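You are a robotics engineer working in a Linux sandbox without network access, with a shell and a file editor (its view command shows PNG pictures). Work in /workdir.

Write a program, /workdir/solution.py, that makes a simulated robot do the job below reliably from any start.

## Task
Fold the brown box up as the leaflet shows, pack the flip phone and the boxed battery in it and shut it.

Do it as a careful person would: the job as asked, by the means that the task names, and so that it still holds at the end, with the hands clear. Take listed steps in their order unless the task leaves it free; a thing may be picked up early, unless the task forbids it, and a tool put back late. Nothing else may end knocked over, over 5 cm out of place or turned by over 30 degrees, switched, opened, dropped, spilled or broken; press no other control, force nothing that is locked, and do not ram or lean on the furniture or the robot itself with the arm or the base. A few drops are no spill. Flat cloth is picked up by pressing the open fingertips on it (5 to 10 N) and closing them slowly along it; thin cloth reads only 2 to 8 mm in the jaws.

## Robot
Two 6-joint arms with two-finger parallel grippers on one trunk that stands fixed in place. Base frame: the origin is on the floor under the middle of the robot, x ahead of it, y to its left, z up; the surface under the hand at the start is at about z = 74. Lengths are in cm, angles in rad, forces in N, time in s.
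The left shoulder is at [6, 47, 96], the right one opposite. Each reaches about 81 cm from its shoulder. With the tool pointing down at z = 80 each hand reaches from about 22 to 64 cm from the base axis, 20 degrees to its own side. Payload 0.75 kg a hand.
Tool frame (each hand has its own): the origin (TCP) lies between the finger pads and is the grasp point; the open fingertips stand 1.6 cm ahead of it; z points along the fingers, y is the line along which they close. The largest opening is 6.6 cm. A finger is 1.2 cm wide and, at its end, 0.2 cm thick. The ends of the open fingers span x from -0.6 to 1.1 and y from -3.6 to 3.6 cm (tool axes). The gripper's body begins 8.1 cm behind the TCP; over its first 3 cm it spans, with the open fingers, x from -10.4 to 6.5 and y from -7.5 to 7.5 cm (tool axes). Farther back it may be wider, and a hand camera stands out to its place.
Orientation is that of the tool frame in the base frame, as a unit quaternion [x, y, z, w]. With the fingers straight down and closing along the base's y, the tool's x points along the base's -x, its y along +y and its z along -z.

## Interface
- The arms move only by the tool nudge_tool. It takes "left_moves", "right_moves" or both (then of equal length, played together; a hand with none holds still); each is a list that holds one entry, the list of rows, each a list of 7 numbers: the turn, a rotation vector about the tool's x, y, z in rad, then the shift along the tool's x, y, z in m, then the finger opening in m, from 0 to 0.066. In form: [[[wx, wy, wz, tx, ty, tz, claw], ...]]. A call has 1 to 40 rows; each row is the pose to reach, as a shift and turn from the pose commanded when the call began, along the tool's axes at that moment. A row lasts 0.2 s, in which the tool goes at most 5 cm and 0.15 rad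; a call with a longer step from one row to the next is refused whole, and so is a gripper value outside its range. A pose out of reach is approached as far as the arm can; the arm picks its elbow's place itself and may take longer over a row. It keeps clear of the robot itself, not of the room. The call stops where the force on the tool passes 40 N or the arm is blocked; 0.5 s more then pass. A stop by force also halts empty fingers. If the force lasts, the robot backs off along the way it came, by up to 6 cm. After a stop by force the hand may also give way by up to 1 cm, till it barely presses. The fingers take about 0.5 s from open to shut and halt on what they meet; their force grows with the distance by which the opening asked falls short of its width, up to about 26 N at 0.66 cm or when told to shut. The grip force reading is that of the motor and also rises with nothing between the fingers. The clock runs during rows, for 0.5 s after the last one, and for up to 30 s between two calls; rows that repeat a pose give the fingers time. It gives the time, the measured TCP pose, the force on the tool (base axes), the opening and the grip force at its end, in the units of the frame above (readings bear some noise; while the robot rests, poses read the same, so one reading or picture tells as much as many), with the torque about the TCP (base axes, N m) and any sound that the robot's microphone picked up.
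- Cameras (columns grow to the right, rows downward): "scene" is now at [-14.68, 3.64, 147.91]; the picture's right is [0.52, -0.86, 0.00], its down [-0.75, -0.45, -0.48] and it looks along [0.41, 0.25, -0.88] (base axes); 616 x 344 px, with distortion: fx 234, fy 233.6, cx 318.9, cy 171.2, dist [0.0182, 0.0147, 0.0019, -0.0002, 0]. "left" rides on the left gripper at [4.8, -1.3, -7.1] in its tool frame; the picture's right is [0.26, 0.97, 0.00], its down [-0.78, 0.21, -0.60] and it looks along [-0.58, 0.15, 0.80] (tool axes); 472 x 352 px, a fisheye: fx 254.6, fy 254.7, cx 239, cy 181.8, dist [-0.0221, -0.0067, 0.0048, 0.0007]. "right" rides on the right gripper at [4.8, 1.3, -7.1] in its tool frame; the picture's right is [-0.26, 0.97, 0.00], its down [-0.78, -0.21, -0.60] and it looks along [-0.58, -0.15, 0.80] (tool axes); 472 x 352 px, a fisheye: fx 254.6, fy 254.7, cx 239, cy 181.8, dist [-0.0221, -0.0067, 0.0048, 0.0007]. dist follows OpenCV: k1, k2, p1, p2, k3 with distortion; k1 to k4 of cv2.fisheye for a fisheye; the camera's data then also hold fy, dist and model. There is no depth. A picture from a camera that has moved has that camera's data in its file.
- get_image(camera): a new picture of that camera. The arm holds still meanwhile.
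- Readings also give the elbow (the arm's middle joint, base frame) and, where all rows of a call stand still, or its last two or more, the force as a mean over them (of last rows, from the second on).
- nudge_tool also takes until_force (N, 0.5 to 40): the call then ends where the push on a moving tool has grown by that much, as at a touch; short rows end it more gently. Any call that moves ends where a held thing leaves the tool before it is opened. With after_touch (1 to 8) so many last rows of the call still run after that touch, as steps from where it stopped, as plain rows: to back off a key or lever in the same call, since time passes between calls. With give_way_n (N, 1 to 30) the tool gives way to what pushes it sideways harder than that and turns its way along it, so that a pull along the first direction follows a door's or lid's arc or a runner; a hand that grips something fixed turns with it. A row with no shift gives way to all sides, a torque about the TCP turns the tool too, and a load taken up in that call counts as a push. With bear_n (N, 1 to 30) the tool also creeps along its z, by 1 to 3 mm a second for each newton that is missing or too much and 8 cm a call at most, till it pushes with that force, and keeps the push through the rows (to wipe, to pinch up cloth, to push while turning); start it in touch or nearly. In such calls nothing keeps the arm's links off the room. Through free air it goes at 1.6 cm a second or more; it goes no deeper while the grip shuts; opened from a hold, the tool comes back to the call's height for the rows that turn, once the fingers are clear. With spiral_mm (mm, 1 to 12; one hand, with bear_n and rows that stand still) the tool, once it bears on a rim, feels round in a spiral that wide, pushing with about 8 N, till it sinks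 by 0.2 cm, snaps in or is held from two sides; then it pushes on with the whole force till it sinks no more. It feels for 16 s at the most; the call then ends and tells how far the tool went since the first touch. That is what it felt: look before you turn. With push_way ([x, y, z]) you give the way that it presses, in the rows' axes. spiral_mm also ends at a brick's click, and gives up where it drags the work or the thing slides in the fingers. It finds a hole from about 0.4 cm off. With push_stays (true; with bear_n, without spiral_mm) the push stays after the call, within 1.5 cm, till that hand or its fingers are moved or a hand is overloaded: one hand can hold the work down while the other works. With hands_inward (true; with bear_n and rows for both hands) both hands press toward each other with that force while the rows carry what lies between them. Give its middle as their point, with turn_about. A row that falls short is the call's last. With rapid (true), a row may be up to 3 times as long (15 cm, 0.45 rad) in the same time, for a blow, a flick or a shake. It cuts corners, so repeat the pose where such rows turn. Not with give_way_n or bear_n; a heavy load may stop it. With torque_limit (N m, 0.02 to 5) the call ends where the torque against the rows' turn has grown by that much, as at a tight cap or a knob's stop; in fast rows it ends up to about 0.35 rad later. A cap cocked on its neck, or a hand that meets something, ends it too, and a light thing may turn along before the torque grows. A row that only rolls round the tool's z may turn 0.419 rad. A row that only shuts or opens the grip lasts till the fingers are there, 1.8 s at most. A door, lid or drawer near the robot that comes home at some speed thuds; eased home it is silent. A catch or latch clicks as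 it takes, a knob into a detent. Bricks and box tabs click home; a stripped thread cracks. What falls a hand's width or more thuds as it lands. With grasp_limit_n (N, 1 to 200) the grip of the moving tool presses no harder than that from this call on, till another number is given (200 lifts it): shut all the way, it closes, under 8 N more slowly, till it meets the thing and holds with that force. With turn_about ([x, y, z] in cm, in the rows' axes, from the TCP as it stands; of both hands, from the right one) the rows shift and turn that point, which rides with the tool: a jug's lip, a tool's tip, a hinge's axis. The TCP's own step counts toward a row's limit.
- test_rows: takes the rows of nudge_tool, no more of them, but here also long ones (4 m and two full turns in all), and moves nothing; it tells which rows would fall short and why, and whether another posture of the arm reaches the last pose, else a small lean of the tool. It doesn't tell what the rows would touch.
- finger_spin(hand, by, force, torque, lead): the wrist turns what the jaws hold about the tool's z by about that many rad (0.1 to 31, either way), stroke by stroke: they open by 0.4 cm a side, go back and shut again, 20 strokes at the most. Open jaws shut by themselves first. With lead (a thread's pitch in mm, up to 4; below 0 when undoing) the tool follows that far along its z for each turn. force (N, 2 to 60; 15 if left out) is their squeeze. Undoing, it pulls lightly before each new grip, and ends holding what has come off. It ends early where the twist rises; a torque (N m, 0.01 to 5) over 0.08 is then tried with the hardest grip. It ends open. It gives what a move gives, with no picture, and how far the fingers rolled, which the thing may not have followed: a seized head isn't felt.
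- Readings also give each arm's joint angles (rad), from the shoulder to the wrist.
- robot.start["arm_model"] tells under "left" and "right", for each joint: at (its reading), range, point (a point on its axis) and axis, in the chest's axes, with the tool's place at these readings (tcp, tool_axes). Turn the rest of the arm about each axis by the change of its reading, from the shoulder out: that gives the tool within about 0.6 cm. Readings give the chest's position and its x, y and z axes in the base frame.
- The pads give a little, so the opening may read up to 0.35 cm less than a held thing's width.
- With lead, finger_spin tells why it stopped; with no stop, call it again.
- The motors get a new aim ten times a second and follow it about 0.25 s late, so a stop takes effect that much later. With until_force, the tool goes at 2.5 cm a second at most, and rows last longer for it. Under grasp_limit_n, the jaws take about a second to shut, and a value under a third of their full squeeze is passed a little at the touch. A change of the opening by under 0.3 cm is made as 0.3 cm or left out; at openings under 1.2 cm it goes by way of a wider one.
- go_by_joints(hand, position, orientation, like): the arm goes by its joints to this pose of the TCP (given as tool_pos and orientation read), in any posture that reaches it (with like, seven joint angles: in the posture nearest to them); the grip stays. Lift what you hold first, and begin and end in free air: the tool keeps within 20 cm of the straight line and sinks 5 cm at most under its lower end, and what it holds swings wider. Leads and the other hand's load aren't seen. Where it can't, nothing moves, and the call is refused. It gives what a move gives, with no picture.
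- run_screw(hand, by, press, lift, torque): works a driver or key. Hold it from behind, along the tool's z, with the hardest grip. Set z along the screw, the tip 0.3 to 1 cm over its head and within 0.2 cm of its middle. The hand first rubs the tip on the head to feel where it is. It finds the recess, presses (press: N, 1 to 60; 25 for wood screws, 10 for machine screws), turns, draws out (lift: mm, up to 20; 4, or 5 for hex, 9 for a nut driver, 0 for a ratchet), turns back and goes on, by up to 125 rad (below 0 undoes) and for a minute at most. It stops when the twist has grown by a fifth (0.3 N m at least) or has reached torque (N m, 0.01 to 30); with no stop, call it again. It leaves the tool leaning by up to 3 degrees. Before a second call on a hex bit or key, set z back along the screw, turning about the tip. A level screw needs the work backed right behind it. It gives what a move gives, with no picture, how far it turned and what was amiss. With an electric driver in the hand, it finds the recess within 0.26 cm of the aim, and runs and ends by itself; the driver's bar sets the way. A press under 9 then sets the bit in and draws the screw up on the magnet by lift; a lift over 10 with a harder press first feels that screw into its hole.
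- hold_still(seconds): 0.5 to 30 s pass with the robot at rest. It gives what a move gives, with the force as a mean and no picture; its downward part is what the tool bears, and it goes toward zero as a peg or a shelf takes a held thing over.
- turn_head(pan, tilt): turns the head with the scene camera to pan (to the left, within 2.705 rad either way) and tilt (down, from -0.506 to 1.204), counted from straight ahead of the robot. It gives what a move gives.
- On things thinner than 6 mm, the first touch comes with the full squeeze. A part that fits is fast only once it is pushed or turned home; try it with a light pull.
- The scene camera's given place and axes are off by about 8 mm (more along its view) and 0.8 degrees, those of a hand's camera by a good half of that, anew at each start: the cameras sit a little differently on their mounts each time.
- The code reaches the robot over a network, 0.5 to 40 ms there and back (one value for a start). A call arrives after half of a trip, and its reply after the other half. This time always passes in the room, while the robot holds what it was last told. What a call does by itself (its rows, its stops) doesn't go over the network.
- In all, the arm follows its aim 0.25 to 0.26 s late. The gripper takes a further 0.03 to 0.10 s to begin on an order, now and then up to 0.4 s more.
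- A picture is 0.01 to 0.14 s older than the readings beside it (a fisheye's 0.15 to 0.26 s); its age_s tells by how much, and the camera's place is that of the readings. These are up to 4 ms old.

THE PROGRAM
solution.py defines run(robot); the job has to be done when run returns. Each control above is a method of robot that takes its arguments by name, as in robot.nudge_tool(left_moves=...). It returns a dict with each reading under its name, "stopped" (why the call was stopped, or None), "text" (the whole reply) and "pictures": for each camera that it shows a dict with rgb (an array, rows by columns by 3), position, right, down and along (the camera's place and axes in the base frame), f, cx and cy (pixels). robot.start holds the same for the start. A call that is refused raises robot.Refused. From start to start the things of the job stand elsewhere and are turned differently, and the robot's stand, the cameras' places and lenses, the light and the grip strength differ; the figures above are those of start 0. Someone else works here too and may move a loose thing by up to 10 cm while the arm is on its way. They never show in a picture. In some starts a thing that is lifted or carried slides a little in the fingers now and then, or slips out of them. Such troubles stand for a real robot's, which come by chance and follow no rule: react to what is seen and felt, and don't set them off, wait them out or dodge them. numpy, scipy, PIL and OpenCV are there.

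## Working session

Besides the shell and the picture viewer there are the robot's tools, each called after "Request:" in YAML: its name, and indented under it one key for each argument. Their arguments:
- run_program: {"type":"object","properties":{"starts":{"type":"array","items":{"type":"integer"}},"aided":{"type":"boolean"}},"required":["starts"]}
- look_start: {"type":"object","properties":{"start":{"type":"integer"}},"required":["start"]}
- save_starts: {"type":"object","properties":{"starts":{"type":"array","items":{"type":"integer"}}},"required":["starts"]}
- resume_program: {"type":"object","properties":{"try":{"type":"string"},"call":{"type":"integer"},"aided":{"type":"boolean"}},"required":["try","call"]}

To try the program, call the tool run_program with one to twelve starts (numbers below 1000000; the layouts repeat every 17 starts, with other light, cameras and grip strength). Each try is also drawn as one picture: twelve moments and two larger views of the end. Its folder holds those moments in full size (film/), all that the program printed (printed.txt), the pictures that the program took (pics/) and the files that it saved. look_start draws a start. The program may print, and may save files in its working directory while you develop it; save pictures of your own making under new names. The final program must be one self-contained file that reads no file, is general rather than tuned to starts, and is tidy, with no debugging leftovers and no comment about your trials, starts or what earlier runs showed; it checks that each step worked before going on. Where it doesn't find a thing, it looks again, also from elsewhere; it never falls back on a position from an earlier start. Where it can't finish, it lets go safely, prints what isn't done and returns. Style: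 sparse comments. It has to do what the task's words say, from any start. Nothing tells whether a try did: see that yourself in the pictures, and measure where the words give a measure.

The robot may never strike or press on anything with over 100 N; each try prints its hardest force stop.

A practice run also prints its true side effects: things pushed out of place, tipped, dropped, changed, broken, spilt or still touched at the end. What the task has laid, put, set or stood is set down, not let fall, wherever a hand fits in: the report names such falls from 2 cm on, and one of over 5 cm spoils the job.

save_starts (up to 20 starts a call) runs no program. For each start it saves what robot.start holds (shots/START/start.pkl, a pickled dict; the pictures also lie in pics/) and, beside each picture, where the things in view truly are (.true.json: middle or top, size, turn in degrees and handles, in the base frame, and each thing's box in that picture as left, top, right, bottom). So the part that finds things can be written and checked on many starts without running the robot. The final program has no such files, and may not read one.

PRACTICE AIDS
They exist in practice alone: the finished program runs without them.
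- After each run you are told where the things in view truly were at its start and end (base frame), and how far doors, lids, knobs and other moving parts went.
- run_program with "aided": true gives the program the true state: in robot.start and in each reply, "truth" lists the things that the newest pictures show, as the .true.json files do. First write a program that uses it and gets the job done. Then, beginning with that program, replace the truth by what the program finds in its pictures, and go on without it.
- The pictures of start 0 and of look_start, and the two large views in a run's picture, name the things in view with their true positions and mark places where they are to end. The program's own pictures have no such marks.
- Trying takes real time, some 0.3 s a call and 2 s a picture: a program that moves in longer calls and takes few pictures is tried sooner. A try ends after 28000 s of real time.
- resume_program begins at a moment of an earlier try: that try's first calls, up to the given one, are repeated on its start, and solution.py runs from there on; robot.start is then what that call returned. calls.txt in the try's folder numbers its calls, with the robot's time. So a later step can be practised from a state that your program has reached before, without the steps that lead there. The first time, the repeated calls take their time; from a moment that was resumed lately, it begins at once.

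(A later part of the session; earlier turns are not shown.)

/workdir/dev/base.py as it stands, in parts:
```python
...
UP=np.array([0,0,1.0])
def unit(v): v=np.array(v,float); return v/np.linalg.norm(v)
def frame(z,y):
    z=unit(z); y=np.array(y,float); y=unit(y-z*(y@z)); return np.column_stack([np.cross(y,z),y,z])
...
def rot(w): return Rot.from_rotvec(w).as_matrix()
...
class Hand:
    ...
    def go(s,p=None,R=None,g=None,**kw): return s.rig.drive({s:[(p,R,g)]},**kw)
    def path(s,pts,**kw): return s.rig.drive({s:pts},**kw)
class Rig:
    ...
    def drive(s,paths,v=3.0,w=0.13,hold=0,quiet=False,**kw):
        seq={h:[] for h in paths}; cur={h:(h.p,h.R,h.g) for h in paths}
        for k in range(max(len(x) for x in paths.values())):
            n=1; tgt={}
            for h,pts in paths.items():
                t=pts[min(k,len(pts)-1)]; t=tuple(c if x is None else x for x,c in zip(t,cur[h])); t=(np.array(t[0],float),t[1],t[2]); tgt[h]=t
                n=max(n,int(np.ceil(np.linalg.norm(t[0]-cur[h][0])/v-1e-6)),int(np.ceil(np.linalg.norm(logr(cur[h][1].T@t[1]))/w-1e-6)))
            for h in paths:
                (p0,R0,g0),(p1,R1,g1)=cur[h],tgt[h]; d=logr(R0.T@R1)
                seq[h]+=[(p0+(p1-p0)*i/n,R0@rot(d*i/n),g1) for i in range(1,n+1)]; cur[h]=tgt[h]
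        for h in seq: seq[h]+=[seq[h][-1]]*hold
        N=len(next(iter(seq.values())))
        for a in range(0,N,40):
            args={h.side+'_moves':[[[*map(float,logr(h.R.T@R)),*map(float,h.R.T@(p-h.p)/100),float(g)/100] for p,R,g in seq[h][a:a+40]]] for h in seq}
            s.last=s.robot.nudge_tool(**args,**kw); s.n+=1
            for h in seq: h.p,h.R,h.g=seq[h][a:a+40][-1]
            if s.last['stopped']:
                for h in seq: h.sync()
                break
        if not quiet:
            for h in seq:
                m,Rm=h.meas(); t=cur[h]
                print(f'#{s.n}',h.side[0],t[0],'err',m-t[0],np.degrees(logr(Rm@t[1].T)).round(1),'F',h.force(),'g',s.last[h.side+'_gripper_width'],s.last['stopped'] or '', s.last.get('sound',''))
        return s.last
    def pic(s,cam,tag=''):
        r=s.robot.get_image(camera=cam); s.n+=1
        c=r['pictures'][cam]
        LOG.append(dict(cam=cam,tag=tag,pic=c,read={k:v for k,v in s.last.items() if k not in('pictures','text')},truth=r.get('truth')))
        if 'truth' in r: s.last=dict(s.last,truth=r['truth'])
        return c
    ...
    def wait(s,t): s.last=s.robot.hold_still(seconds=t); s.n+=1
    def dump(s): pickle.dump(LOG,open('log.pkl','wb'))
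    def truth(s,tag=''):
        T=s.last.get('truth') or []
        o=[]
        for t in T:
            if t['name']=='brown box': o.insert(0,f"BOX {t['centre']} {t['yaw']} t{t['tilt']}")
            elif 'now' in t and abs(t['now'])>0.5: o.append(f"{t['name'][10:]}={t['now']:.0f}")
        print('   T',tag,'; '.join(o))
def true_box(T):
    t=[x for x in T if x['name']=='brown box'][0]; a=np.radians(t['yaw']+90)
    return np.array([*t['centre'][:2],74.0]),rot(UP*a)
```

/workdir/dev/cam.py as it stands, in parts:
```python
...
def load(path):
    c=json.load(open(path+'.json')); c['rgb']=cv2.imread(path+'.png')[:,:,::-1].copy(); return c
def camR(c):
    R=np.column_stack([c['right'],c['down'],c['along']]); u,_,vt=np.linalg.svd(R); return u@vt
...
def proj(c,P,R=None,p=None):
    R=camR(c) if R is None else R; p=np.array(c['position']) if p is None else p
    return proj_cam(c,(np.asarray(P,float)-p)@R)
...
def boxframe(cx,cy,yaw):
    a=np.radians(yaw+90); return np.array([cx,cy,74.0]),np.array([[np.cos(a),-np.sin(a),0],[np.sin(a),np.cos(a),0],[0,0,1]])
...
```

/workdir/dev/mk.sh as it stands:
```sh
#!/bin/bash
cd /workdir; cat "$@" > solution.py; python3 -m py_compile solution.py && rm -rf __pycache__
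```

Request:
run_program:
  starts: [0,6]
  aided: true

```text
start 0: the program ran to its end; ended at 66 s after 47 calls; force stops 0; side effects: none; picture: runs/003_start0/film.png
truly, at the start (base frame, cm): brown box middle [35.6, 15.4, 74.1], turned -108.0 degrees; flip phone middle [43.4, 42.3, 74.9], turned -143.0 degrees; brown box inside top [35.8, 15.4, 74.3], turned -108.0 degrees; boxed battery middle [43.8, -9.8, 74.8], turned 30.0 degrees; brown box right side middle [32.1, 4.6, 74.1], turned to 0.0 degrees (shut 90.0, open 0.0); brown box right front ear middle [24.5, 7.1, 74.1], turned to -0.0 degrees (shut 90.0, open 0.0); brown box right back ear middle [39.5, 2.3, 74.1], turned to 0.0 degrees (shut 90.0, open 0.0); brown box front wall middle [28.2, 17.8, 74.1], turned to -0.0 degrees (shut 90.0, open 0.0); brown box wall top middle [25.8, 18.6, 74.1], turned to -0.0 degrees (shut 90.0, open 0.0); brown box inner wall middle [23.5, 19.3, 74.1], turned to -0.0 degrees (shut 90.0, open 0.0); brown box back wall middle [43.1, 13.0, 74.1], turned to -0.0 degrees (shut 90.0, open 0.0); brown box right lid wing middle [47.1, 0.9, 74.1], turned to 0.0 degrees (shut 90.0, open 0.0); brown box left front ear middle [31.5, 28.6, 74.1], turned to -0.0 degrees (shut 90.0, open 0.0); brown box lid middle [50.0, 10.7, 74.1], turned to -0.0 degrees (shut 90.0, open 0.0); brown box left side middle [39.1, 26.2, 74.1], turned to 0.0 degrees (shut 90.0, open 0.0); brown box left back ear middle [46.5, 23.8, 74.1], turned to 0.0 degrees (shut 90.0, open 0.0)
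truly, at the end (base frame, cm): brown box middle [35.6, 15.4, 74.1], turned -108.0 degrees; flip phone middle [43.4, 42.3, 74.9], turned -143.0 degrees; brown box inside top [35.8, 15.4, 74.3], turned -108.0 degrees; boxed battery middle [43.8, -9.8, 74.8], turned 30.0 degrees; brown box left back ear middle [46.5, 23.8, 74.1], turned to 0.0 degrees (shut 90.0, open 0.0); brown box left side middle [39.1, 26.2, 74.1], turned to 0.0 degrees (shut 90.0, open 0.0); brown box right back ear middle [39.5, 2.3, 74.1], turned to 0.0 degrees (shut 90.0, open 0.0); brown box right side middle [32.1, 4.6, 74.1], turned to 0.0 degrees (shut 90.0, open 0.0); brown box left lid wing middle [53.4, 20.4, 74.1], turned to 0.0 degrees (shut 90.0, open 0.0); brown box right lid wing middle [47.1, 0.9, 74.1], turned to 0.0 degrees (shut 90.0, open 0.0); brown box left front ear middle [31.5, 28.6, 74.1], turned to -0.0 degrees (shut 90.0, open 0.0); brown box back wall middle [43.1, 13.0, 74.1], turned to -0.0 degrees (shut 90.0, open 0.0); brown box right front ear middle [24.5, 7.1, 74.1], turned to -0.0 degrees (shut 90.0, open 0.0); brown box lid middle [50.0, 10.7, 74.1], turned to -0.0 degrees (shut 90.0, open 0.0); brown box front wall middle [28.2, 17.8, 74.1], turned to -0.0 degrees (shut 90.0, open 0.0); brown box wall top middle [25.8, 18.6, 74.1], turned to -0.0 degrees (shut 90.0, open 0.0)
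truly, parts that move: brown box right side turns from 90 (shut) to 0 (open) degrees: 0 at the start, 0 to 0 on the way, 0 at the end; brown box right front ear turns from 90 (shut) to 0 (open) degrees: -0 at the start, -0 to -0 on the way, -0 at the end; brown box right back ear turns from 90 (shut) to 0 (open) degrees: 0 at the start, 0 to 0 on the way, 0 at the end; brown box front wall turns from 90 (shut) to 0 (open) degrees: -0 at the start, -0 to -0 on the way, -0 at the end; brown box wall top turns from 90 (shut) to 0 (open) degrees: -0 at the start, -0 to -0 on the way, -0 at the end; brown box inner wall turns from 90 (shut) to 0 (open) degrees: -0 at the start, -0 to -0 on the way, -0 at the end; brown box back wall turns from 90 (shut) to 0 (open) degrees: -0 at the start, -0 to -0 on the way, -0 at the end; brown box right lid wing turns from 90 (shut) to 0 (open) degrees: 0 at the start, 0 to 0 on the way, 0 at the end
#1 r [ 30. -25. 100.] err [ 0.03  0.18 -0.08] [ 0.8  0.  -0. ] F [5.2 5.9 0.7] g 6.6  
#2 l [37.12 13.07 97.45] err [-0.02  0.2  -0.12] [ 0.6 -0.2  0.5] F [-7.6  7.8 -1.3] g 6.6  
#4 l [32.18 22.05 82.56] err [ 0.27 -0.25 -0.31] [0.7 0.3 0.1] F [ 4.6 -4.9 -1.7] g 6.6  
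#6 l [28.47 10.64 82.56] err [0.25 0.23 0.03] [ 0.6 -0.2 -0.2] F [-3.9  7.6 -0.2] g 6.6  
#8 l [50.63 16.36 82.61] err [ 0.05  0.1  -0.08] [0.5 0.5 0.3] F [-11.7   8.9   1.3] g 6.6  
#10 l [46.34  5.42 82.59] err [ 1.61  4.85 -0.77] [ 2.2  1.9 -0.4] F [-2.6  2.  -0.3] g 6.6  
#12 l [30.88 21.6  86.87] err [2.09 4.26 0.38] [ 1.9  1.6 -0.2] F [ 3.6 -4.  -1.5] g 6.6  
#14 l [37.6  29.66 81.25] err [1.56 4.41 0.94] [1.1 1.5 0.4] F [-5.4  0.2  2.5] g 0.0  
#16 l [42.12 26.41 83.29] err [-0.27  5.92  0.05] [ 6.1 26.8 31.4] F [-4.4  0.1  2.2] g 6.57  
#18 l [33.82 26.44 84.47] err [2.45 1.7  2.82] [ 6.5 26.9 31. ] F [ 6.7 -0.6 -2.8] g 2.97  
#20 l [37.88 19.88 88.72] err [ 6.32  4.97 -0.42] [ 6.5 27.  31.9] F [-8.5  3.2 -0.2] g 6.57  
#22 l [33.31 10.93 88.72] err [11.85  3.99 -0.75] [ 6.5 26.5 30.9] F [-12.1   7.8   0. ] g 0.0  
#24 l [31.13 17.69 88.72] err [8.96 1.3  0.84] [ 7.4 27.2 31.4] F [ 9.8 -7.3 -0.8] g 6.6  
#26 l [ 30.  40. 100.] err [ 4.22 -2.27  5.71] [ 6.  26.9 30.6] F [ 7.2 -1.   1.5] g 6.6  
#27 r [30.01  6.64 94.17] err [ 0.19 -1.37  0.56] [ 0.2 -0.1 -2.9] F [ -5.  -11.1  -1.2] g 6.6  
#29 r [30.19  3.77 83.29] err [-0.63 -1.13 -0.49] [-1.   0.7 -2. ] F [ 4.5 10.7 -2.6] g 6.6  
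#31 r [29.01  2.58 81.25] err [ 0.05 -1.23 -0.33] [-0.4  0.4 -3.2] F [ 3.1  7.1 -5.9] g 0.0  
#33 r [29.33  5.78 84.47] err [-0.62 -1.27 -0.25] [-0.4  0.2 -1.7] F [-2.2 -1.7 -0.9] g 6.57  
#35 r [37.14  2.97 83.29] err [-0.59 -1.42  0.39] [ 0.4  0.3 -2.1] F [-4.3 -4.7  2.2] g 2.97  
#37 r [36.77 -1.05 83.13] err [-0.54 -1.92 -0.95] [-1.1  0.7 -2. ] F [ 0.1 -0.4 -5. ] g 6.57  
#39 r [26.9   5.43 81.35] err [-0.16 -1.46  0.48] [ 0.1  0.  -2.5] F [-5.1 -8.6  1.1] g 6.57  
#41 r [36. -2. 92.] err [-0.43 -1.33 -0.32] [-0.2  0.4 -2. ] F [ 6.3  6.2 -2.1] g 6.57  
#42 l [36. 22. 92.] err [7.13 3.76 0.43] [ 6.4 26.8 31.3] F [-7.3  4.4 -0.6] g 6.6  
#44 l [36. 22. 92.] err [7.37 3.63 0.32] [ 6.6 26.7 31.8] F [-1.7  1.4 -0.4] g 6.6  
#46 l [36. 22. 92.] err [7.32 3.67 0.36] [ 6.7 26.9 31.8] F [-7.9  3.7 -1.1] g 0.0

start 6: the program ran to its end; ended at 66 s after 47 calls; force stops 0; side effects: none; picture: runs/003_start6/film.png
truly, at the start (base frame, cm): brown box middle [37.3, 15.5, 74.1], turned -87.0 degrees; flip phone middle [42.1, 42.7, 74.9], turned -9.0 degrees; brown box inside top [37.5, 15.5, 74.3], turned -87.0 degrees; boxed battery middle [35.1, -5.7, 74.8], turned -18.0 degrees; brown box left side middle [36.7, 26.8, 74.1], turned to 0.0 degrees (shut 90.0, open 0.0); brown box right front ear middle [29.9, 3.8, 74.1], turned to -0.0 degrees (shut 90.0, open 0.0); brown box left front ear middle [28.7, 26.3, 74.1], turned to -0.0 degrees (shut 90.0, open 0.0); brown box left back ear middle [44.5, 27.2, 74.1], turned to 0.0 degrees (shut 90.0, open 0.0); brown box right side middle [37.9, 4.2, 74.1], turned to 0.0 degrees (shut 90.0, open 0.0); brown box wall top middle [27.0, 14.9, 74.1], turned to -0.0 degrees (shut 90.0, open 0.0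); brown box front wall middle [29.5, 15.1, 74.1], turned to -0.0 degrees (shut 90.0, open 0.0); brown box inner wall middle [24.6, 14.8, 74.1], turned to -0.0 degrees (shut 90.0, open 0.0); brown box right back ear middle [45.7, 4.6, 74.1], turned to 0.0 degrees (shut 90.0, open 0.0); brown box left lid wing middle [52.1, 26.5, 74.1], turned to 0.0 degrees (shut 90.0, open 0.0); brown box back wall middle [45.1, 15.9, 74.1], turned to -0.0 degrees (shut 90.0, open 0.0); brown box right lid wing middle [53.2, 6.1, 74.1], turned to 0.0 degrees (shut 90.0, open 0.0)
truly, at the end (base frame, cm): brown box middle [37.3, 15.5, 74.1], turned -87.0 degrees; flip phone middle [42.1, 42.7, 74.9], turned -9.0 degrees; brown box inside top [37.5, 15.5, 74.3], turned -87.0 degrees; boxed battery middle [35.1, -5.7, 74.8], turned -18.0 degrees; brown box left back ear middle [44.5, 27.2, 74.1], turned to 0.0 degrees (shut 90.0, open 0.0); brown box left side middle [36.7, 26.8, 74.1], turned to 0.0 degrees (shut 90.0, open 0.0); brown box right front ear middle [29.9, 3.8, 74.1], turned to -0.0 degrees (shut 90.0, open 0.0); brown box right side middle [37.9, 4.2, 74.1], turned to 0.0 degrees (shut 90.0, open 0.0); brown box back wall middle [45.1, 15.9, 74.1], turned to -0.0 degrees (shut 90.0, open 0.0); brown box left lid wing middle [52.1, 26.5, 74.1], turned to 0.0 degrees (shut 90.0, open 0.0); brown box lid middle [52.4, 16.3, 74.1], turned to -0.0 degrees (shut 90.0, open 0.0); brown box right back ear middle [45.7, 4.6, 74.1], turned to 0.0 degrees (shut 90.0, open 0.0); brown box left front ear middle [28.7, 26.3, 74.1], turned to -0.0 degrees (shut 90.0, open 0.0); brown box front wall middle [29.5, 15.1, 74.1], turned to -0.0 degrees (shut 90.0, open 0.0); brown box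 wall top middle [27.0, 14.9, 74.1], turned to -0.0 degrees (shut 90.0, open 0.0); brown box lid flap middle [59.3, 16.7, 74.1], turned to 0.0 degrees (shut 90.0, open 0.0)
truly, parts that move: brown box left side turns from 90 (shut) to 0 (open) degrees: 0 at the start, 0 to 0 on the way, 0 at the end; brown box right front ear turns from 90 (shut) to 0 (open) degrees: -0 at the start, -0 to -0 on the way, -0 at the end; brown box left front ear turns from 90 (shut) to 0 (open) degrees: -0 at the start, -0 to -0 on the way, -0 at the end; brown box left back ear turns from 90 (shut) to 0 (open) degrees: 0 at the start, 0 to 0 on the way, 0 at the end; brown box right side turns from 90 (shut) to 0 (open) degrees: 0 at the start, 0 to 0 on the way, 0 at the end; brown box wall top turns from 90 (shut) to 0 (open) degrees: -0 at the start, -0 to -0 on the way, -0 at the end; brown box front wall turns from 90 (shut) to 0 (open) degrees: -0 at the start, -0 to -0 on the way, -0 at the end; brown box inner wall turns from 90 (shut) to 0 (open) degrees: -0 at the start, -0 to -0 on the way, -0 at the end
#1 r [ 30. -25. 100.] err [-0.06  0.34 -0.22] [ 0.7  0.1 -0.1] F [4.9 5.7 2.5] g 6.6  
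#2 l [38.96 14.25 97.45] err [ 0.02  0.33 -0.37] [ 0.9 -0.3  0.3] F [-8.   8.8 -3. ] g 6.6  
#4 l [31.43 20.27 82.56] err [ 0.36  0.32 -0.64] [ 1.3  0.1 -0.1] F [ 5.8 -4.9 -2.4] g 6.6  
#6 l [32.05  8.29 82.56] err [ 0.03  0.37 -0.32] [ 0.9 -0.4 -0.2] F [-5.8  8.8  1. ] g 6.6  
#8 l [50.82 21.8  82.61] err [-0.01  0.12  0.09] [0.7 0.3 0.1] F [-11.5   7.1   0. ] g 6.6  
#10 l [50.88 10.3  82.59] err [0.66 2.85 3.  ] [-0.3 -1.2 -0.3] F [-20.3  15.6  11.7] g 6.6  
#12 l [32.72 22.78 86.87] err [0.21 2.84 0.28] [ 1.5  1.  -0.1] F [ 4.3 -3.6 -1.8] g 6.6  
#14 l [38.22 29.91 81.25] err [-0.17  2.88  0.64] [0.9 1.1 0.2] F [-4.8 -0.5  2.6] g 0.0  
#16 l [42.73 26.65 83.29] err [-2.1   4.56 -0.35] [ 5.9 27.4 32.8] F [-5.6  1.   1.4] g 6.6  
#18 l [34.43 26.68 84.47] err [0.95 0.18 2.47] [ 6.4 26.9 31.7] F [ 6.5 -0.8 -4.1] g 3.0  
#20 l [39.58 19.98 88.72] err [ 4.63  4.23 -1.31] [ 6.3 27.3 32.9] F [-9.7  4.9  0.5] g 6.6  
#22 l [35.01 11.03 88.72] err [10.25  3.26 -1.58] [ 6.6 27.  32. ] F [-12.2   9.1  -0.1] g 0.0  
#24 l [32.83 17.79 88.72] err [7.35 0.42 0.08] [ 7.1 27.5 32.2] F [ 9.6 -7.5 -2.3] g 6.6  
#26 l [ 30.  40. 100.] err [ 2.62 -4.3   5.61] [ 6.  27.2 31.3] F [ 7.2 -2.1  2.2] g 6.6  
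#27 r [32.79  6.6  94.17] err [ 0.01 -2.71  0.54] [-0.2 -0.3 -5.3] F [-3.9 -8.8 -0.4] g 6.6  
#29 r [34.06  3.58 83.29] err [-0.66 -2.6  -0.36] [-1.1  0.6 -4.8] F [ 5.  10.3 -2.9] g 6.6  
#31 r [31.79  2.54 81.25] err [-0.23 -2.55 -0.18] [-0.7  0.2 -5.2] F [ 4.   7.3 -4.6] g 0.0  
#33 r [32.11  5.74 84.47] err [-0.67 -2.68 -0.02] [-1.   0.1 -4.6] F [-2.5 -3.3 -2. ] g 6.6  
#35 r [39.92  2.93 83.29] err [-0.83 -3.16  0.79] [-0.   0.2 -4.8] F [-4.2 -5.   2.7] g 3.0  
#37 r [41.11  2.38 83.13] err [-0.65 -3.54  0.74] [-0.1  0.2 -4.8] F [-4.9 -8.   0.7] g 6.6  
#39 r [30.53  3.43 81.35] err [-0.4  -2.26 -0.09] [-0.4  0.2 -5.2] F [ 3.4  7.7 -5. ] g 6.6  
#41 r [36. -2. 92.] err [-0.84 -2.5   0.28] [-0.2  0.4 -4.9] F [ 6.3  6.8 -2.7] g 6.6  
#42 l [36. 22. 92.] err [6.06 2.24 0.29] [ 6.6 27.1 32. ] F [-8.2  4.6 -0.7] g 6.6  
#44 l [36. 22. 92.] err [6.22 1.97 0.11] [ 6.3 27.1 32.9] F [-1.4  2.   0.1] g 6.6  
#46 l [36. 22. 92.] err [6.18 1.99 0.13] [ 6.5 27.  32.7] F [-5.1  1.5 -0.9] g 0.0
```

```bash
cd /workdir/runs; ls; cat 003_start0/printed.txt; ls 003_start0
```

```text
002_start0
003_start0
003_start6
#1 r [ 30. -25. 100.] err [ 0.03  0.18 -0.08] [ 0.8  0.  -0. ] F [5.2 5.9 0.7] g 6.6  
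#2 l [37.12 13.07 97.45] err [-0.02  0.2  -0.12] [ 0.6 -0.2  0.5] F [-7.6  7.8 -1.3] g 6.6  
#4 l [32.18 22.05 82.56] err [ 0.27 -0.25 -0.31] [0.7 0.3 0.1] F [ 4.6 -4.9 -1.7] g 6.6  
#6 l [28.47 10.64 82.56] err [0.25 0.23 0.03] [ 0.6 -0.2 -0.2] F [-3.9  7.6 -0.2] g 6.6  
#8 l [50.63 16.36 82.61] err [ 0.05  0.1  -0.08] [0.5 0.5 0.3] F [-11.7   8.9   1.3] g 6.6  
#10 l [46.34  5.42 82.59] err [ 1.61  4.85 -0.77] [ 2.2  1.9 -0.4] F [-2.6  2.  -0.3] g 6.6  
#12 l [30.88 21.6  86.87] err [2.09 4.26 0.38] [ 1.9  1.6 -0.2] F [ 3.6 -4.  -1.5] g 6.6  
#14 l [37.6  29.66 81.25] err [1.56 4.41 0.94] [1.1 1.5 0.4] F [-5.4  0.2  2.5] g 0.0  
#16 l [42.12 26.41 83.29] err [-0.27  5.92  0.05] [ 6.1 26.8 31.4] F [-4.4  0.1  2.2] g 6.57  
#18 l [33.82 26.44 84.47] err [2.45 1.7  2.82] [ 6.5 26.9 31. ] F [ 6.7 -0.6 -2.8] g 2.97  
#20 l [37.88 19.88 88.72] err [ 6.32  4.97 -0.42] [ 6.5 27.  31.9] F [-8.5  3.2 -0.2] g 6.57  
#22 l [33.31 10.93 88.72] err [11.85  3.99 -0.75] [ 6.5 26.5 30.9] F [-12.1   7.8   0. ] g 0.0  
#24 l [31.13 17.69 88.72] err [8.96 1.3  0.84] [ 7.4 27.2 31.4] F [ 9.8 -7.3 -0.8] g 6.6  
#26 l [ 30.  40. 100.] err [ 4.22 -2.27  5.71] [ 6.  26.9 30.6] F [ 7.2 -1.   1.5] g 6.6  
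#27 r [30.01  6.64 94.17] err [ 0.19 -1.37  0.56] [ 0.2 -0.1 -2.9] F [ -5.  -11.1  -1.2] g 6.6  
#29 r [30.19  3.77 83.29] err [-0.63 -1.13 -0.49] [-1.   0.7 -2. ] F [ 4.5 10.7 -2.6] g 6.6  
#31 r [29.01  2.58 81.25] err [ 0.05 -1.23 -0.33] [-0.4  0.4 -3.2] F [ 3.1  7.1 -5.9] g 0.0  
#33 r [29.33  5.78 84.47] err [-0.62 -1.27 -0.25] [-0.4  0.2 -1.7] F [-2.2 -1.7 -0.9] g 6.57  
#35 r [37.14  2.97 83.29] err [-0.59 -1.42  0.39] [ 0.4  0.3 -2.1] F [-4.3 -4.7  2.2] g 2.97  
#37 r [36.77 -1.05 83.13] err [-0.54 -1.92 -0.95] [-1.1  0.7 -2. ] F [ 0.1 -0.4 -5. ] g 6.57  
#39 r [26.9   5.43 81.35] err [-0.16 -1.46  0.48] [ 0.1  0.  -2.5] F [-5.1 -8.6  1.1] g 6.57  
#41 r [36. -2. 92.] err [-0.43 -1.33 -0.32] [-0.2  0.4 -2. ] F [ 6.3  6.2 -2.1] g 6.57  
#42 l [36. 22. 92.] err [7.13 3.76 0.43] [ 6.4 26.8 31.3] F [-7.3  4.4 -0.6] g 6.6  
#44 l [36. 22. 92.] err [7.37 3.63 0.32] [ 6.6 26.7 31.8] F [-1.7  1.4 -0.4] g 6.6  
#46 l [36. 22. 92.] err [7.32 3.67 0.36] [ 6.7 26.9 31.8] F [-7.9  3.7 -1.1] g 0.0  
calls.txt
film
film.png
log.pkl
pics
printed.txt
solution.py
```

```bash
cd /workdir; cat > dev/sheet.py <<'E'
import sys,pickle,cv2,numpy as np
# sheet.py run scale cols idx...
run=sys.argv[1]; sc=float(sys.argv[2]); cols=int(sys.argv[3])
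L=pickle.load(open(f'/workdir/runs/{run}/log.pkl','rb'))
idx=[int(i) for i in sys.argv[4:]] or range(len(L))
ims=[]
for i in idx:
    im=L[i]['pic']['rgb'][:,:,::-1].copy()
    if L[i]['cam']=='scene':
        if 'crop' in L[i]: pass
        im=im[:, 72:544]; im=np.vstack([im,np.zeros((8,472,3),np.uint8)])
    else: im=cv2.rotate(im,cv2.ROTATE_180)
    im=cv2.resize(im,None,fx=sc,fy=sc,interpolation=cv2.INTER_CUBIC if sc>=1 else cv2.INTER_AREA)
    cv2.putText(im,f"{i} {L[i]['cam'][0]} {L[i]['tag']}",(5,18),0,0.55,(0,255,255),2); ims.append(im)
while len(ims)%cols: ims.append(ims[0]*0)
cv2.imwrite('/tmp/a.png',np.vstack([np.hstack(ims[r:r+cols]) for r in range(0,len(ims),cols)]))
E
python3 dev/sheet.py 003_start0 1 4 0 1 2 3 4 5 6 12 13 14 15 16 17 19 20 21
```

```text
(no output)
```

View /tmp/a.png

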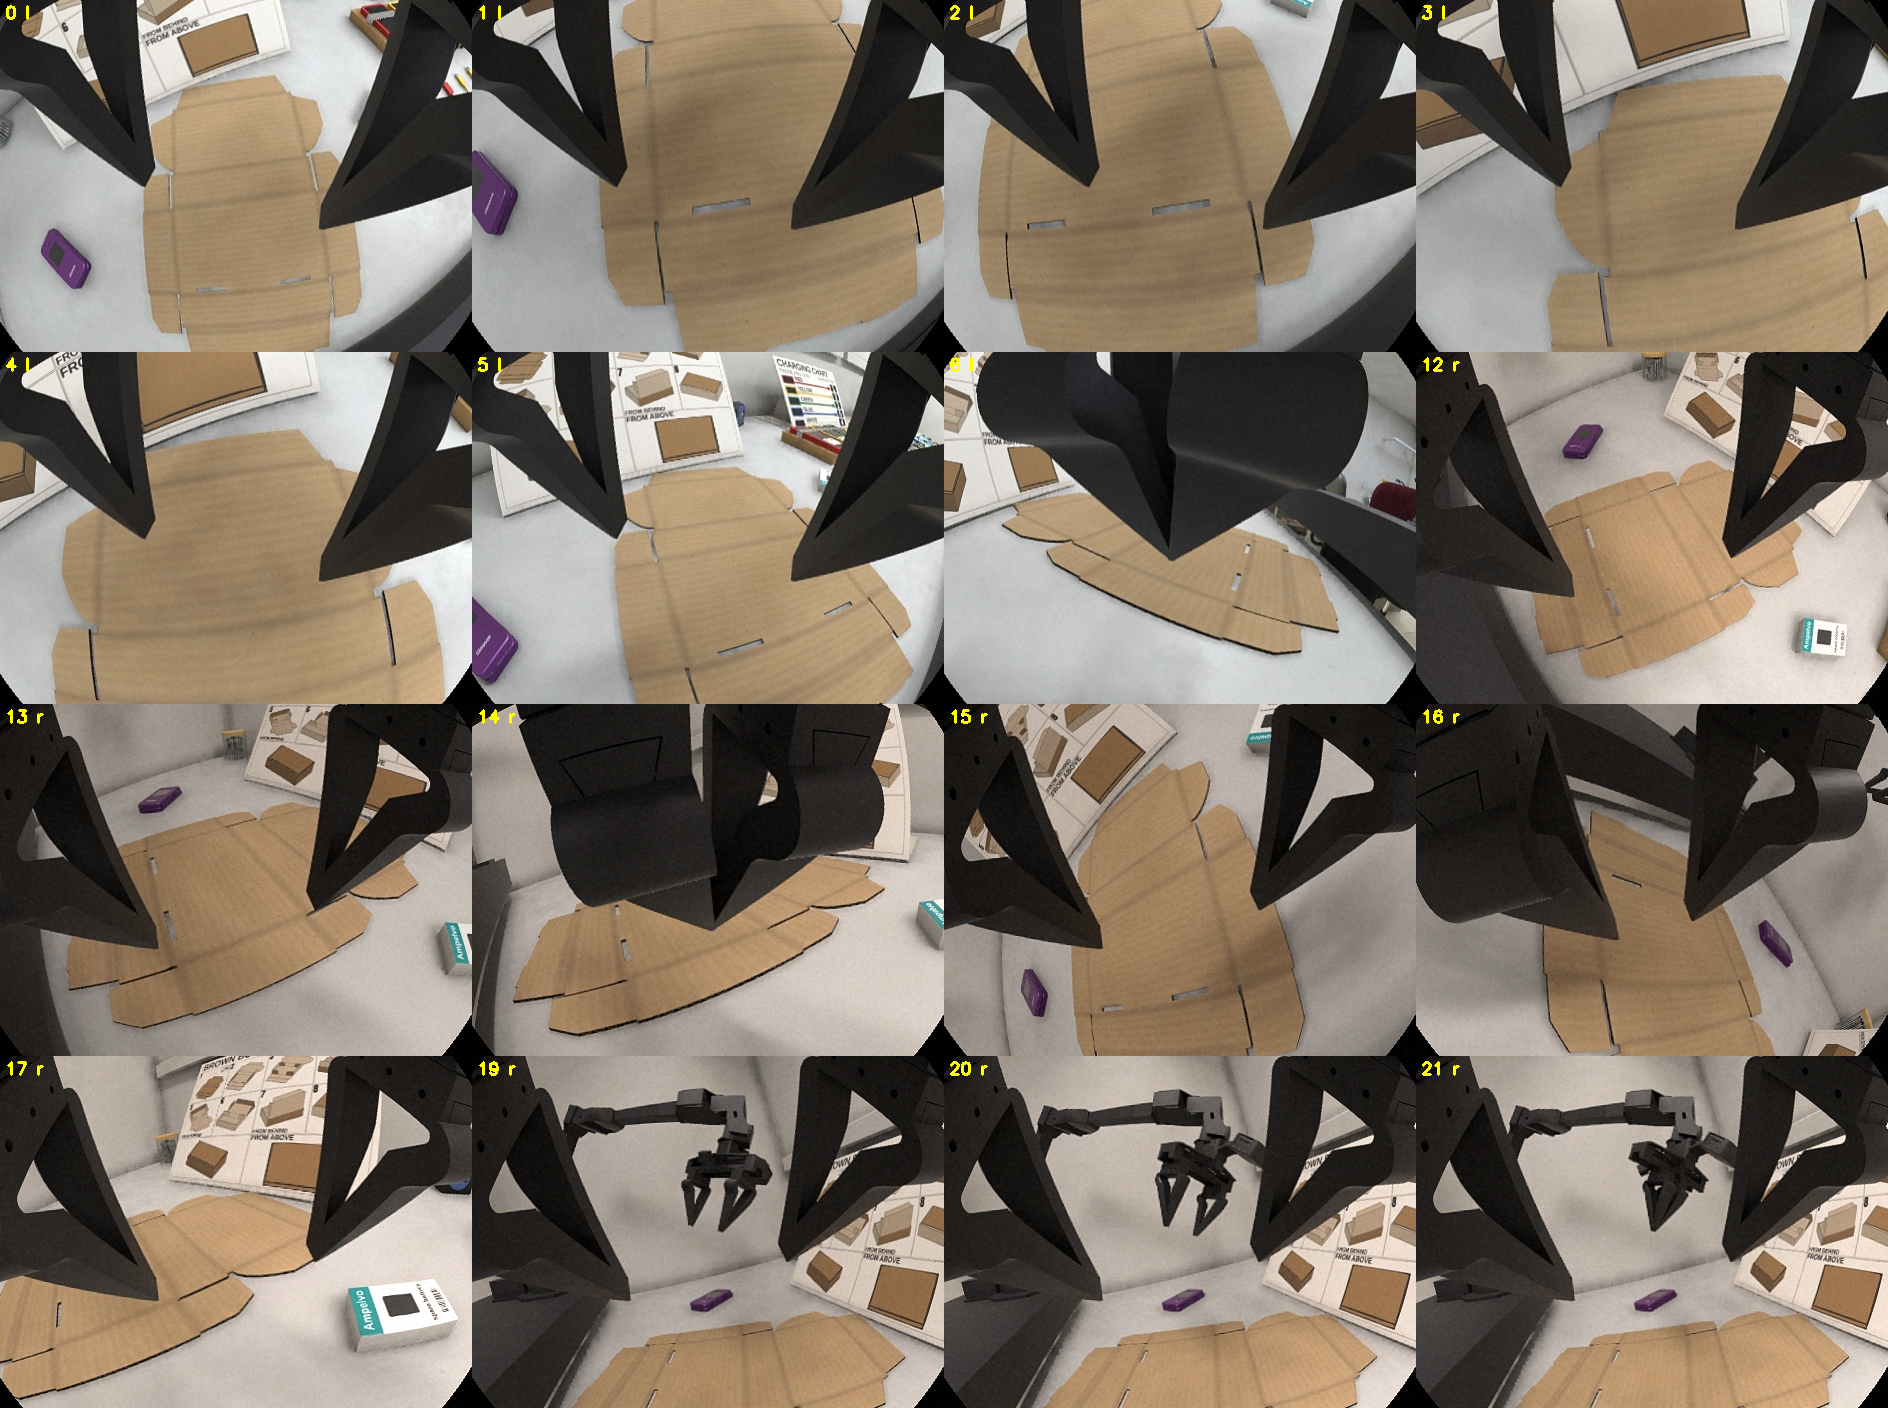

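```bash
cd /workdir; cat > dev/geo0.py <<'E'
import sys; sys.path.insert(0,'/workdir/dev')
from cam import *
import pickle
from scipy.optimize import least_squares
from scipy.ndimage import map_coordinates, gaussian_filter
np.set_printoptions(precision=2,suppress=True,linewidth=200)
P0=dict(iw=-14.7,tab=-14.95,t0=3.4,t1=6.8,iv=8.85,fv=9.1,fe=-10.6,e0=9.35,e1=13.3,cu=2.0,cv=1.0,sv=13.45,be=10.1,lv=8.7,wv=12.0,w0=10.3,w1=19.6,w2=18.2,lu=20.3,fl=23.9,f0=8.1,f1=7.0,s0=3.3,s1=6.9,su0=-5.35,su1=-4.9,wa=11.2,wb=10.4,wc=13.0,wd=11.6,we=15.0)
def segs(p):
    class A: pass
    a=A(); a.__dict__.update(p)
    # card on the left of the direction of travel (u ahead, v left); half v>0
    chains=[[(a.iw,a.t0),(a.iw,0)],[(a.tab,a.t1-.2),(a.tab,a.t0+.2)],[(-10.8,a.iv),(a.iw,a.iv),(a.iw,a.t1)],
     [(-5.5,a.e1),(a.fe+a.cu,a.e1),(a.fe,a.e1-a.cv),(a.fe,a.e0)],[(5.3,a.sv),(-5.3,a.sv)],[(a.be,a.e0),(a.be,a.e1-a.cv),(a.be-a.cu,a.e1),(5.5,a.e1)],
     [(a.w1,a.lv+.2),(a.w2,a.wv),(a.we,a.wv),(a.wc,a.wd),(a.wa,a.wb),(a.w0,a.lv+.2)],[(a.fl,0),(a.fl,a.f1),(a.lu+.2,a.f0)],
     [(a.su0,a.s0),(a.su0,a.s1),(a.su1,a.s1),(a.su1,a.s0),(a.su0,a.s0)]]
    S=[]
    for ch in chains:
        for i in range(len(ch)-1):
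            S.append((ch[i],ch[i+1])); S.append(((ch[i+1][0],-ch[i+1][1]),(ch[i][0],-ch[i][1])))
    return np.array(S)
S0=segs(P0); NS=[max(1,int(np.linalg.norm(s[1]-s[0])/0.35)) for s in S0]
def samples(p,z=0.27):
    X=[];N=[]
    for s,n in zip(segs(p),NS):
        t=(np.arange(n)+1)/(n+1); d=s[1]-s[0]; X.append(s[0]+t[:,None]*d); d=d/np.linalg.norm(d); N.append(np.tile([d[1],-d[0]],(n,1)))
    X=np.vstack(X);N=np.vstack(N); return np.column_stack([X,np.full(len(X),z)]),np.column_stack([N,np.zeros(len(N))])
def pose(v,x):
    return Rot.from_rotvec(x[3:]).as_matrix()@v['R'],v['p']+x[:3]
def match(v,x,p,rng):
    X,N=samples(p); R,c=pose(v,x); cam=v['c']
    a=proj(cam,X,R,c); T=np.cross([0,0,1],N); t=proj(cam,X+0.02*T,R,c)-a; b=proj(cam,X+0.02*N,R,c)-a
    n=np.column_stack([t[:,1],-t[:,0]]); n/=np.linalg.norm(n,axis=1)[:,None]; n*=np.sign((n*b).sum(1))[:,None]
    s=np.arange(-rng,rng+.01,0.25); Q=a[:,None]+s[None,:,None]*n[:,None]
    f=lambda im,Q: map_coordinates(im,[Q[...,1],Q[...,0]],order=1,cval=np.nan)
    g=f(v['ch'],Q-0.6*n[:,None])-f(v['ch'],Q+0.6*n[:,None]); ok=~np.isnan(g).any(1); g=np.nan_to_num(g)
    k=g.argmax(1); i=np.arange(len(k)); ok&=(g[i,k]>14)&(k>0)&(k<len(s)-1)&(f(v['free'],Q).min(1)>0.99)
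    w=np.clip(g-0.6*g[i,k][:,None],0,None)*(np.abs(s[None]-s[k][:,None])<1.6); off=(w*s).sum(1)/(w.sum(1)+1e-9)
    return ok,a+off[:,None]*n,n
def resid(v,x,p,m):
    ok,q,n=m; X,_=samples(p); R,c=pose(v,x); return ((proj(v['c'],X[ok],R,c)-q[ok])*n[ok]).sum(1)
V=[]
for run in ['003_start0','003_start6']:
    L=pickle.load(open(f'/workdir/runs/{run}/log.pkl','rb'))
    o,B=boxframe(*{'003_start0':(35.6,15.4,-108),'003_start6':(37.3,15.5,-87)}[run])
    for k,l in enumerate(L[:19]):
        c=l['pic']; im=c['rgb'].astype(float); ch=gaussian_filter(im[...,0]-im[...,2],0.6)
        dark=cv2.morphologyEx((im.max(2)<75).astype(np.uint8),cv2.MORPH_OPEN,np.ones((7,7))); free=1.0-cv2.dilate(dark,np.ones((7,7)))
        V.append(dict(c=c,ch=ch,free=free,R=B.T@camR(c),p=B.T@(np.array(c['position'])-o),run=run,k=k,l=l,o=o,B=B))
p=dict(P0)
def fitpose(v,x,rngs):
    for rng in rngs:
        m=match(v,x,p,rng)
        if m[0].sum()<20: return x,0,9
        x=least_squares(lambda y:np.r_[resid(v,y,p,m),y[:3]*.3,y[3:]*5],x,loss='soft_l1',f_scale=max(.4,rng/8)).x
    return x,m[0].sum(),np.median(np.abs(resid(v,x,p,m)))
for v in V: v['x'],v['n'],v['e']=fitpose(v,np.zeros(6),[25,20,15,10,6,4,3])
keys=[k for k in p if k not in('sv','we','wc','wa')]
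for it in range(8):
    G=[v for v in V if v['n']>80 and v['e']<0.8]
    M=[match(v,v['x'],p,2.5) for v in G]
    def f(y):
        pp=dict(p,**dict(zip(keys,y))); X,_=samples(pp); r=[]
        for v,(ok,q,n) in zip(G,M): R,c=pose(v,v['x']); r.append(((proj(v['c'],X[ok],R,c)-q[ok])*n[ok]).sum(1))
        return np.concatenate(r+[(y-[P0[k] for k in keys])*.5])
    p.update(zip(keys,least_squares(f,[p[k] for k in keys],loss='soft_l1',f_scale=.4).x))
    for v in V: v['x'],v['n'],v['e']=fitpose(v,v['x'],[4,2.5])
print({k:round(float(x),2) for k,x in p.items()})
for v in V: print(v['run'][4:],v['k'],v['l']['cam'][0],v['n'],round(v['e'],2),v['B']@v['x'][:3],np.degrees(v['B']@v['x'][3:]))
acc=0;W=0
for v in V:
    if v['n']<80 or v['e']>.5: continue
    R,c=pose(v,v['x']); res=36
    u=np.arange(25,-16,-1/res); vv=np.arange(15,-15,-1/res); Vv,U=np.meshgrid(vv,u); X=np.stack([U,Vv,np.full_like(U,.27)],-1)
    m=proj(v['c'],X,R,c).astype(np.float32); im=cv2.remap(v['c']['rgb'],m[...,0],m[...,1],cv2.INTER_CUBIC).astype(float)
    d=X-c; w=cv2.remap(v['free'].astype(np.float32),m[...,0],m[...,1],cv2.INTER_LINEAR)*(c[2]/np.linalg.norm(d,axis=2))**8/np.linalg.norm(d,axis=2)**4
    acc=acc+im*w[...,None]; W=W+w
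im=(acc/(W[...,None]+1e-20)).astype(np.uint8)[:,:,::-1].copy()
for u in range(-15,25): cv2.line(im,(0,int((25-u)*res)),(8 if u%5 else 25,int((25-u)*res)),(255,0,0),1)
for s in segs(p):
    if s[0][1]>=0 and s[1][1]>=0: cv2.line(im,*[(int(round((15-q[1])*res)),int(round((25-q[0])*res))) for q in s],(0,0,255),1)
cv2.imwrite('/tmp/a.png',im); pickle.dump((p,[{k:v[k] for k in('run','k','x','n','e','R','p','o','B')} for v in V]),open('/workdir/dev/geo0.pkl','wb'))
E
time python3 dev/geo0.py
```

```text
{'iw': -14.79, 'tab': -15.09, 't0': 3.41, 't1': 6.84, 'iv': 8.73, 'fv': 9.1, 'fe': -10.97, 'e0': 9.33, 'e1': 13.26, 'cu': 2.01, 'cv': 1.0, 'sv': 13.45, 'be': 10.29, 'lv': 8.85, 'wv': 12.22, 'w0': 10.51, 'w1': 19.47, 'w2': 18.2, 'lu': 20.32, 'fl': 23.73, 'f0': 8.15, 'f1': 7.06, 's0': 3.21, 's1': 6.87, 'su0': -5.31, 'su1': -4.83, 'wa': 11.2, 'wb': 10.2, 'wc': 13.0, 'wd': 11.62, 'we': 15.0}
start0 0 l 289 0.1 [-0.36  0.65 -0.74] [ 0.53 -1.42  1.25]
start0 1 l 166 0.14 [-0.16  0.11 -0.47] [ 0.82 -0.57 -0.06]
start0 2 l 206 0.11 [-0.01  0.81 -0.79] [ 0.64 -0.87  0.22]
start0 3 l 110 0.08 [-0.93 -0.23 -0.78] [ 0.84 -0.83  0.07]
start0 4 l 137 0.11 [-0.3   0.16 -1.07] [ 0.56 -0.85  0.48]
start0 5 l 263 0.09 [ 0.49 -0.59 -0.77] [0.9  0.2  0.03]
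start0 6 l 276 0.1 [-0.64 -0.73 -0.48] [0.93 0.43 0.95]
start0 7 l 320 0.09 [-0.3  -0.48 -0.74] [0.57 1.18 0.11]
start0 8 l 214 0.06 [-0.35 -0.39 -0.81] [ 0.63 -0.31 -0.9 ]
start0 9 l 297 0.09 [-0.66  0.13 -0.71] [0.92 0.06 1.89]
start0 10 l 167 0.12 [-0.65 -0.17 -0.78] [ 1.34 -0.52 -0.81]
start0 11 l 246 0.08 [-0.41 -0.15 -0.81] [ 1.62 -0.45  1.11]
start0 12 r 277 0.13 [ 0.16 -0.28  0.63] [1.84 1.69 2.05]
start0 13 r 246 0.13 [0.08 0.12 1.15] [-0.15  1.52  0.83]
start0 14 r 240 0.12 [ 0.38 -0.39  0.4 ] [-0.08  0.52 -1.16]
start0 15 r 219 0.11 [ 0.42 -0.65  0.26] [ 0.55 -1.33  0.42]
start0 16 r 138 0.11 [-0.02 -0.54  0.4 ] [ 0.48  0.27 -1.45]
start0 17 r 202 0.12 [ 0.13 -0.41  0.33] [0.63 0.08 0.46]
start0 18 r 280 0.12 [ 0.81 -0.72  0.39] [ 0.83  0.35 -0.9 ]
start6 0 l 242 0.06 [ 0.79  0.61 -0.06] [-0.06  1.15 -1.61]
start6 1 l 111 0.05 [ 1.16 -0.17  0.43] [ 0.11  1.67 -2.22]
start6 2 l 234 0.09 [ 0.92  0.27 -0.08] [ 0.23  1.54 -2.32]
start6 3 l 116 0.07 [ 0.24 -0.61 -0.1 ] [ 0.08  1.49 -2.55]
start6 4 l 125 0.08 [ 0.38  0.3  -1.55] [ 2.11  3.53 -2.63]
start6 5 l 187 0.08 [ 1.36 -0.59  0.09] [ 1.5   0.98 -2.13]
start6 6 l 214 0.07 [-0.18 -1.08  0.67] [-0.42 -1.3  -0.34]
start6 7 l 208 0.07 [-0.49 -0.6   0.3 ] [-1.59 -0.81 -1.59]
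start6 8 l 200 0.09 [ 0.51  0.48 -0.43] [-0.92 -1.11 -3.08]
start6 9 l 272 0.11 [ 0.18 -0.58  0.01] [-1.44  0.89 -1.99]
start6 10 l 109 0.06 [-0.07  0.92  0.18] [-1.39  1.54 -3.7 ]
start6 11 l 244 0.07 [ 0.86  0.25 -0.26] [-0.13  1.27 -1.08]
start6 12 r 289 0.1 [-1.18 -0.13 -0.47] [-0.72 -4.98  2.59]
start6 13 r 266 0.09 [-0.85  0.45  0.76] [-2.81 -4.37  5.76]
start6 14 r 285 0.11 [-1.2   0.38 -0.57] [-1.15 -3.8   6.01]
start6 15 r 260 0.09 [-2.86  0.3  -1.21] [-2.08 -7.95  7.82]
start6 16 r 178 0.07 [-0.7   1.32  0.2 ] [-1.9  -3.91  3.5 ]
start6 17 r 238 0.09 [-0.88 -0.1  -0.71] [-2.42 -6.75  8.59]
start6 18 r 278 0.1 [ 0.08 -0.11 -0.5 ] [-0.36 -5.72  4.7 ]
real	0m37.169s
user	0m46.006s
sys	0m1.214s
```

View /tmp/a.png

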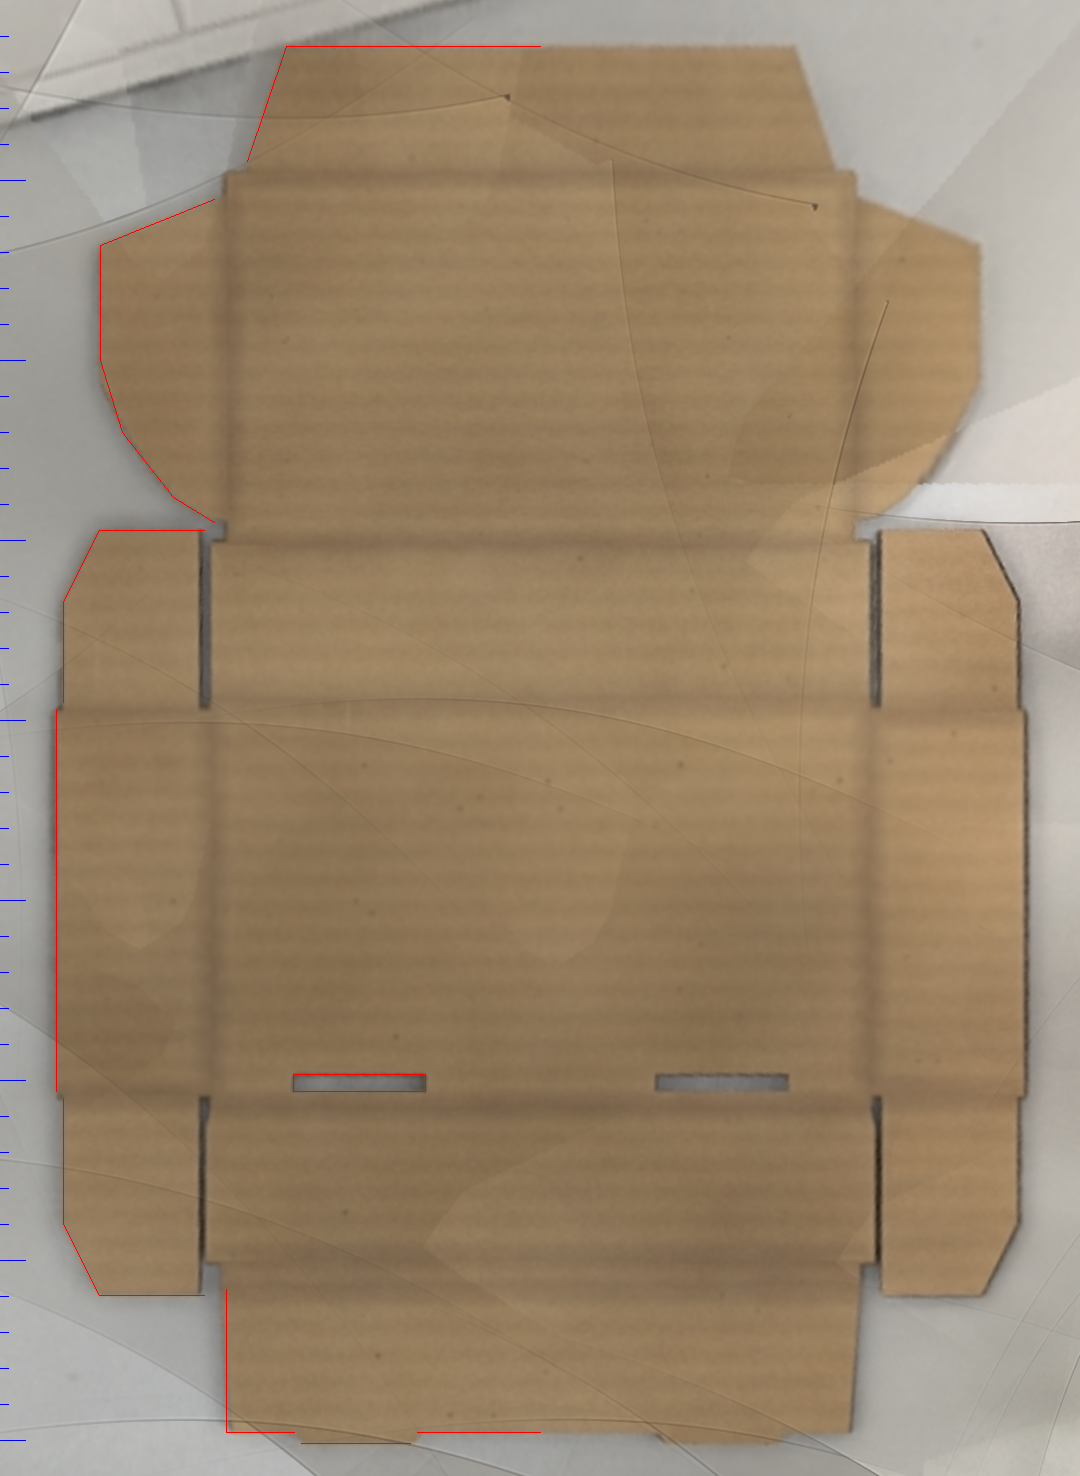

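```bash
cd /workdir; python3 - <<'E'
s=open('dev/base.py').read()
s=s.replace("""            if s.last['stopped']:
                for h""","""            extra=[l for l in s.last['text'].split('\\n') if not l.startswith(('t:','left_','right_','chest','head pan','left joints','right joints'))]
            if extra: print('   !',' | '.join(extra)[:250])
            if s.last['stopped']:
                for h""")
open('dev/base.py','w').write(s)
E
cat > dev/e3.py <<'E'
d=np.radians
def hd(az): return np.array([np.cos(az),np.sin(az),0])
def tilt(h,el,roll=0):
    h=unit(h); return frame(h*np.cos(d(el))-UP*np.sin(d(el)),np.cross(UP,h))@rot(UP*d(roll))
def run(robot):
    rig=Rig(robot); L,Rr=rig.L,rig.Rt
    o,B=true_box(robot.start['truth']); U,V=B[:,0],B[:,1]
    W=lambda u,v,z:o+B@[u,v,z]
    Rh=tilt(V,50); tipc=np.array([0.3,0,1.6])
    Rl=tilt(-V,45,90)
    s=-1 if Rl[2,1]>0 else 1
    tipl=np.array([0.25,s*3.5,1.6])
    rig.drive({Rr:[(W(0,-2,8)-Rh@tipc,Rh,0)],L:[(W(0,16,10)-Rl@tipl,Rl,6.6)]})
    Rr.go(W(0,-2,2)-Rh@tipc)
    for z in [1,0.5,0,-0.5,-1,-1.5]: Rr.go(W(0,-2,z)-Rh@tipc,v=.5)
    L.go(W(0,16,2)-Rl@tipl); rig.pic('right'); rig.pic('left')
    for z in [1,0.5,0,-0.5]: L.go(W(0,16,z)-Rl@tipl,v=.5)
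    rig.pic('left')
    for v in [14.5,13.5,12.5]: L.go(W(0,v,-0.3)-Rl@tipl,v=.5); rig.truth()
    rig.pic('left')
    for a in [10,20,35,50,70,90]:
        L.go(W(0,9.15+3.3*np.cos(d(a)),3.3*np.sin(d(a)))-Rl@tipl,v=.5); rig.truth()
        if a in (20,50,90): rig.pic('left')
    L.go(W(0,15,4)-Rl@tipl,v=1); rig.truth(); rig.wait(3); rig.truth()
    for v in [8.2,7.2,6.2]:
        L.go(W(0,v,3.3)-Rl@tipl,v=1); rig.truth();L.go(W(0,14,3.3)-Rl@tipl,v=1,quiet=True); rig.truth()
    rig.wait(10); rig.truth();rig.wait(20); rig.truth(); rig.pic('left'); rig.pic('right')
    rig.dump()
E
dev/mk.sh dev/base.py dev/e3.py
```

```text
(no output)
```

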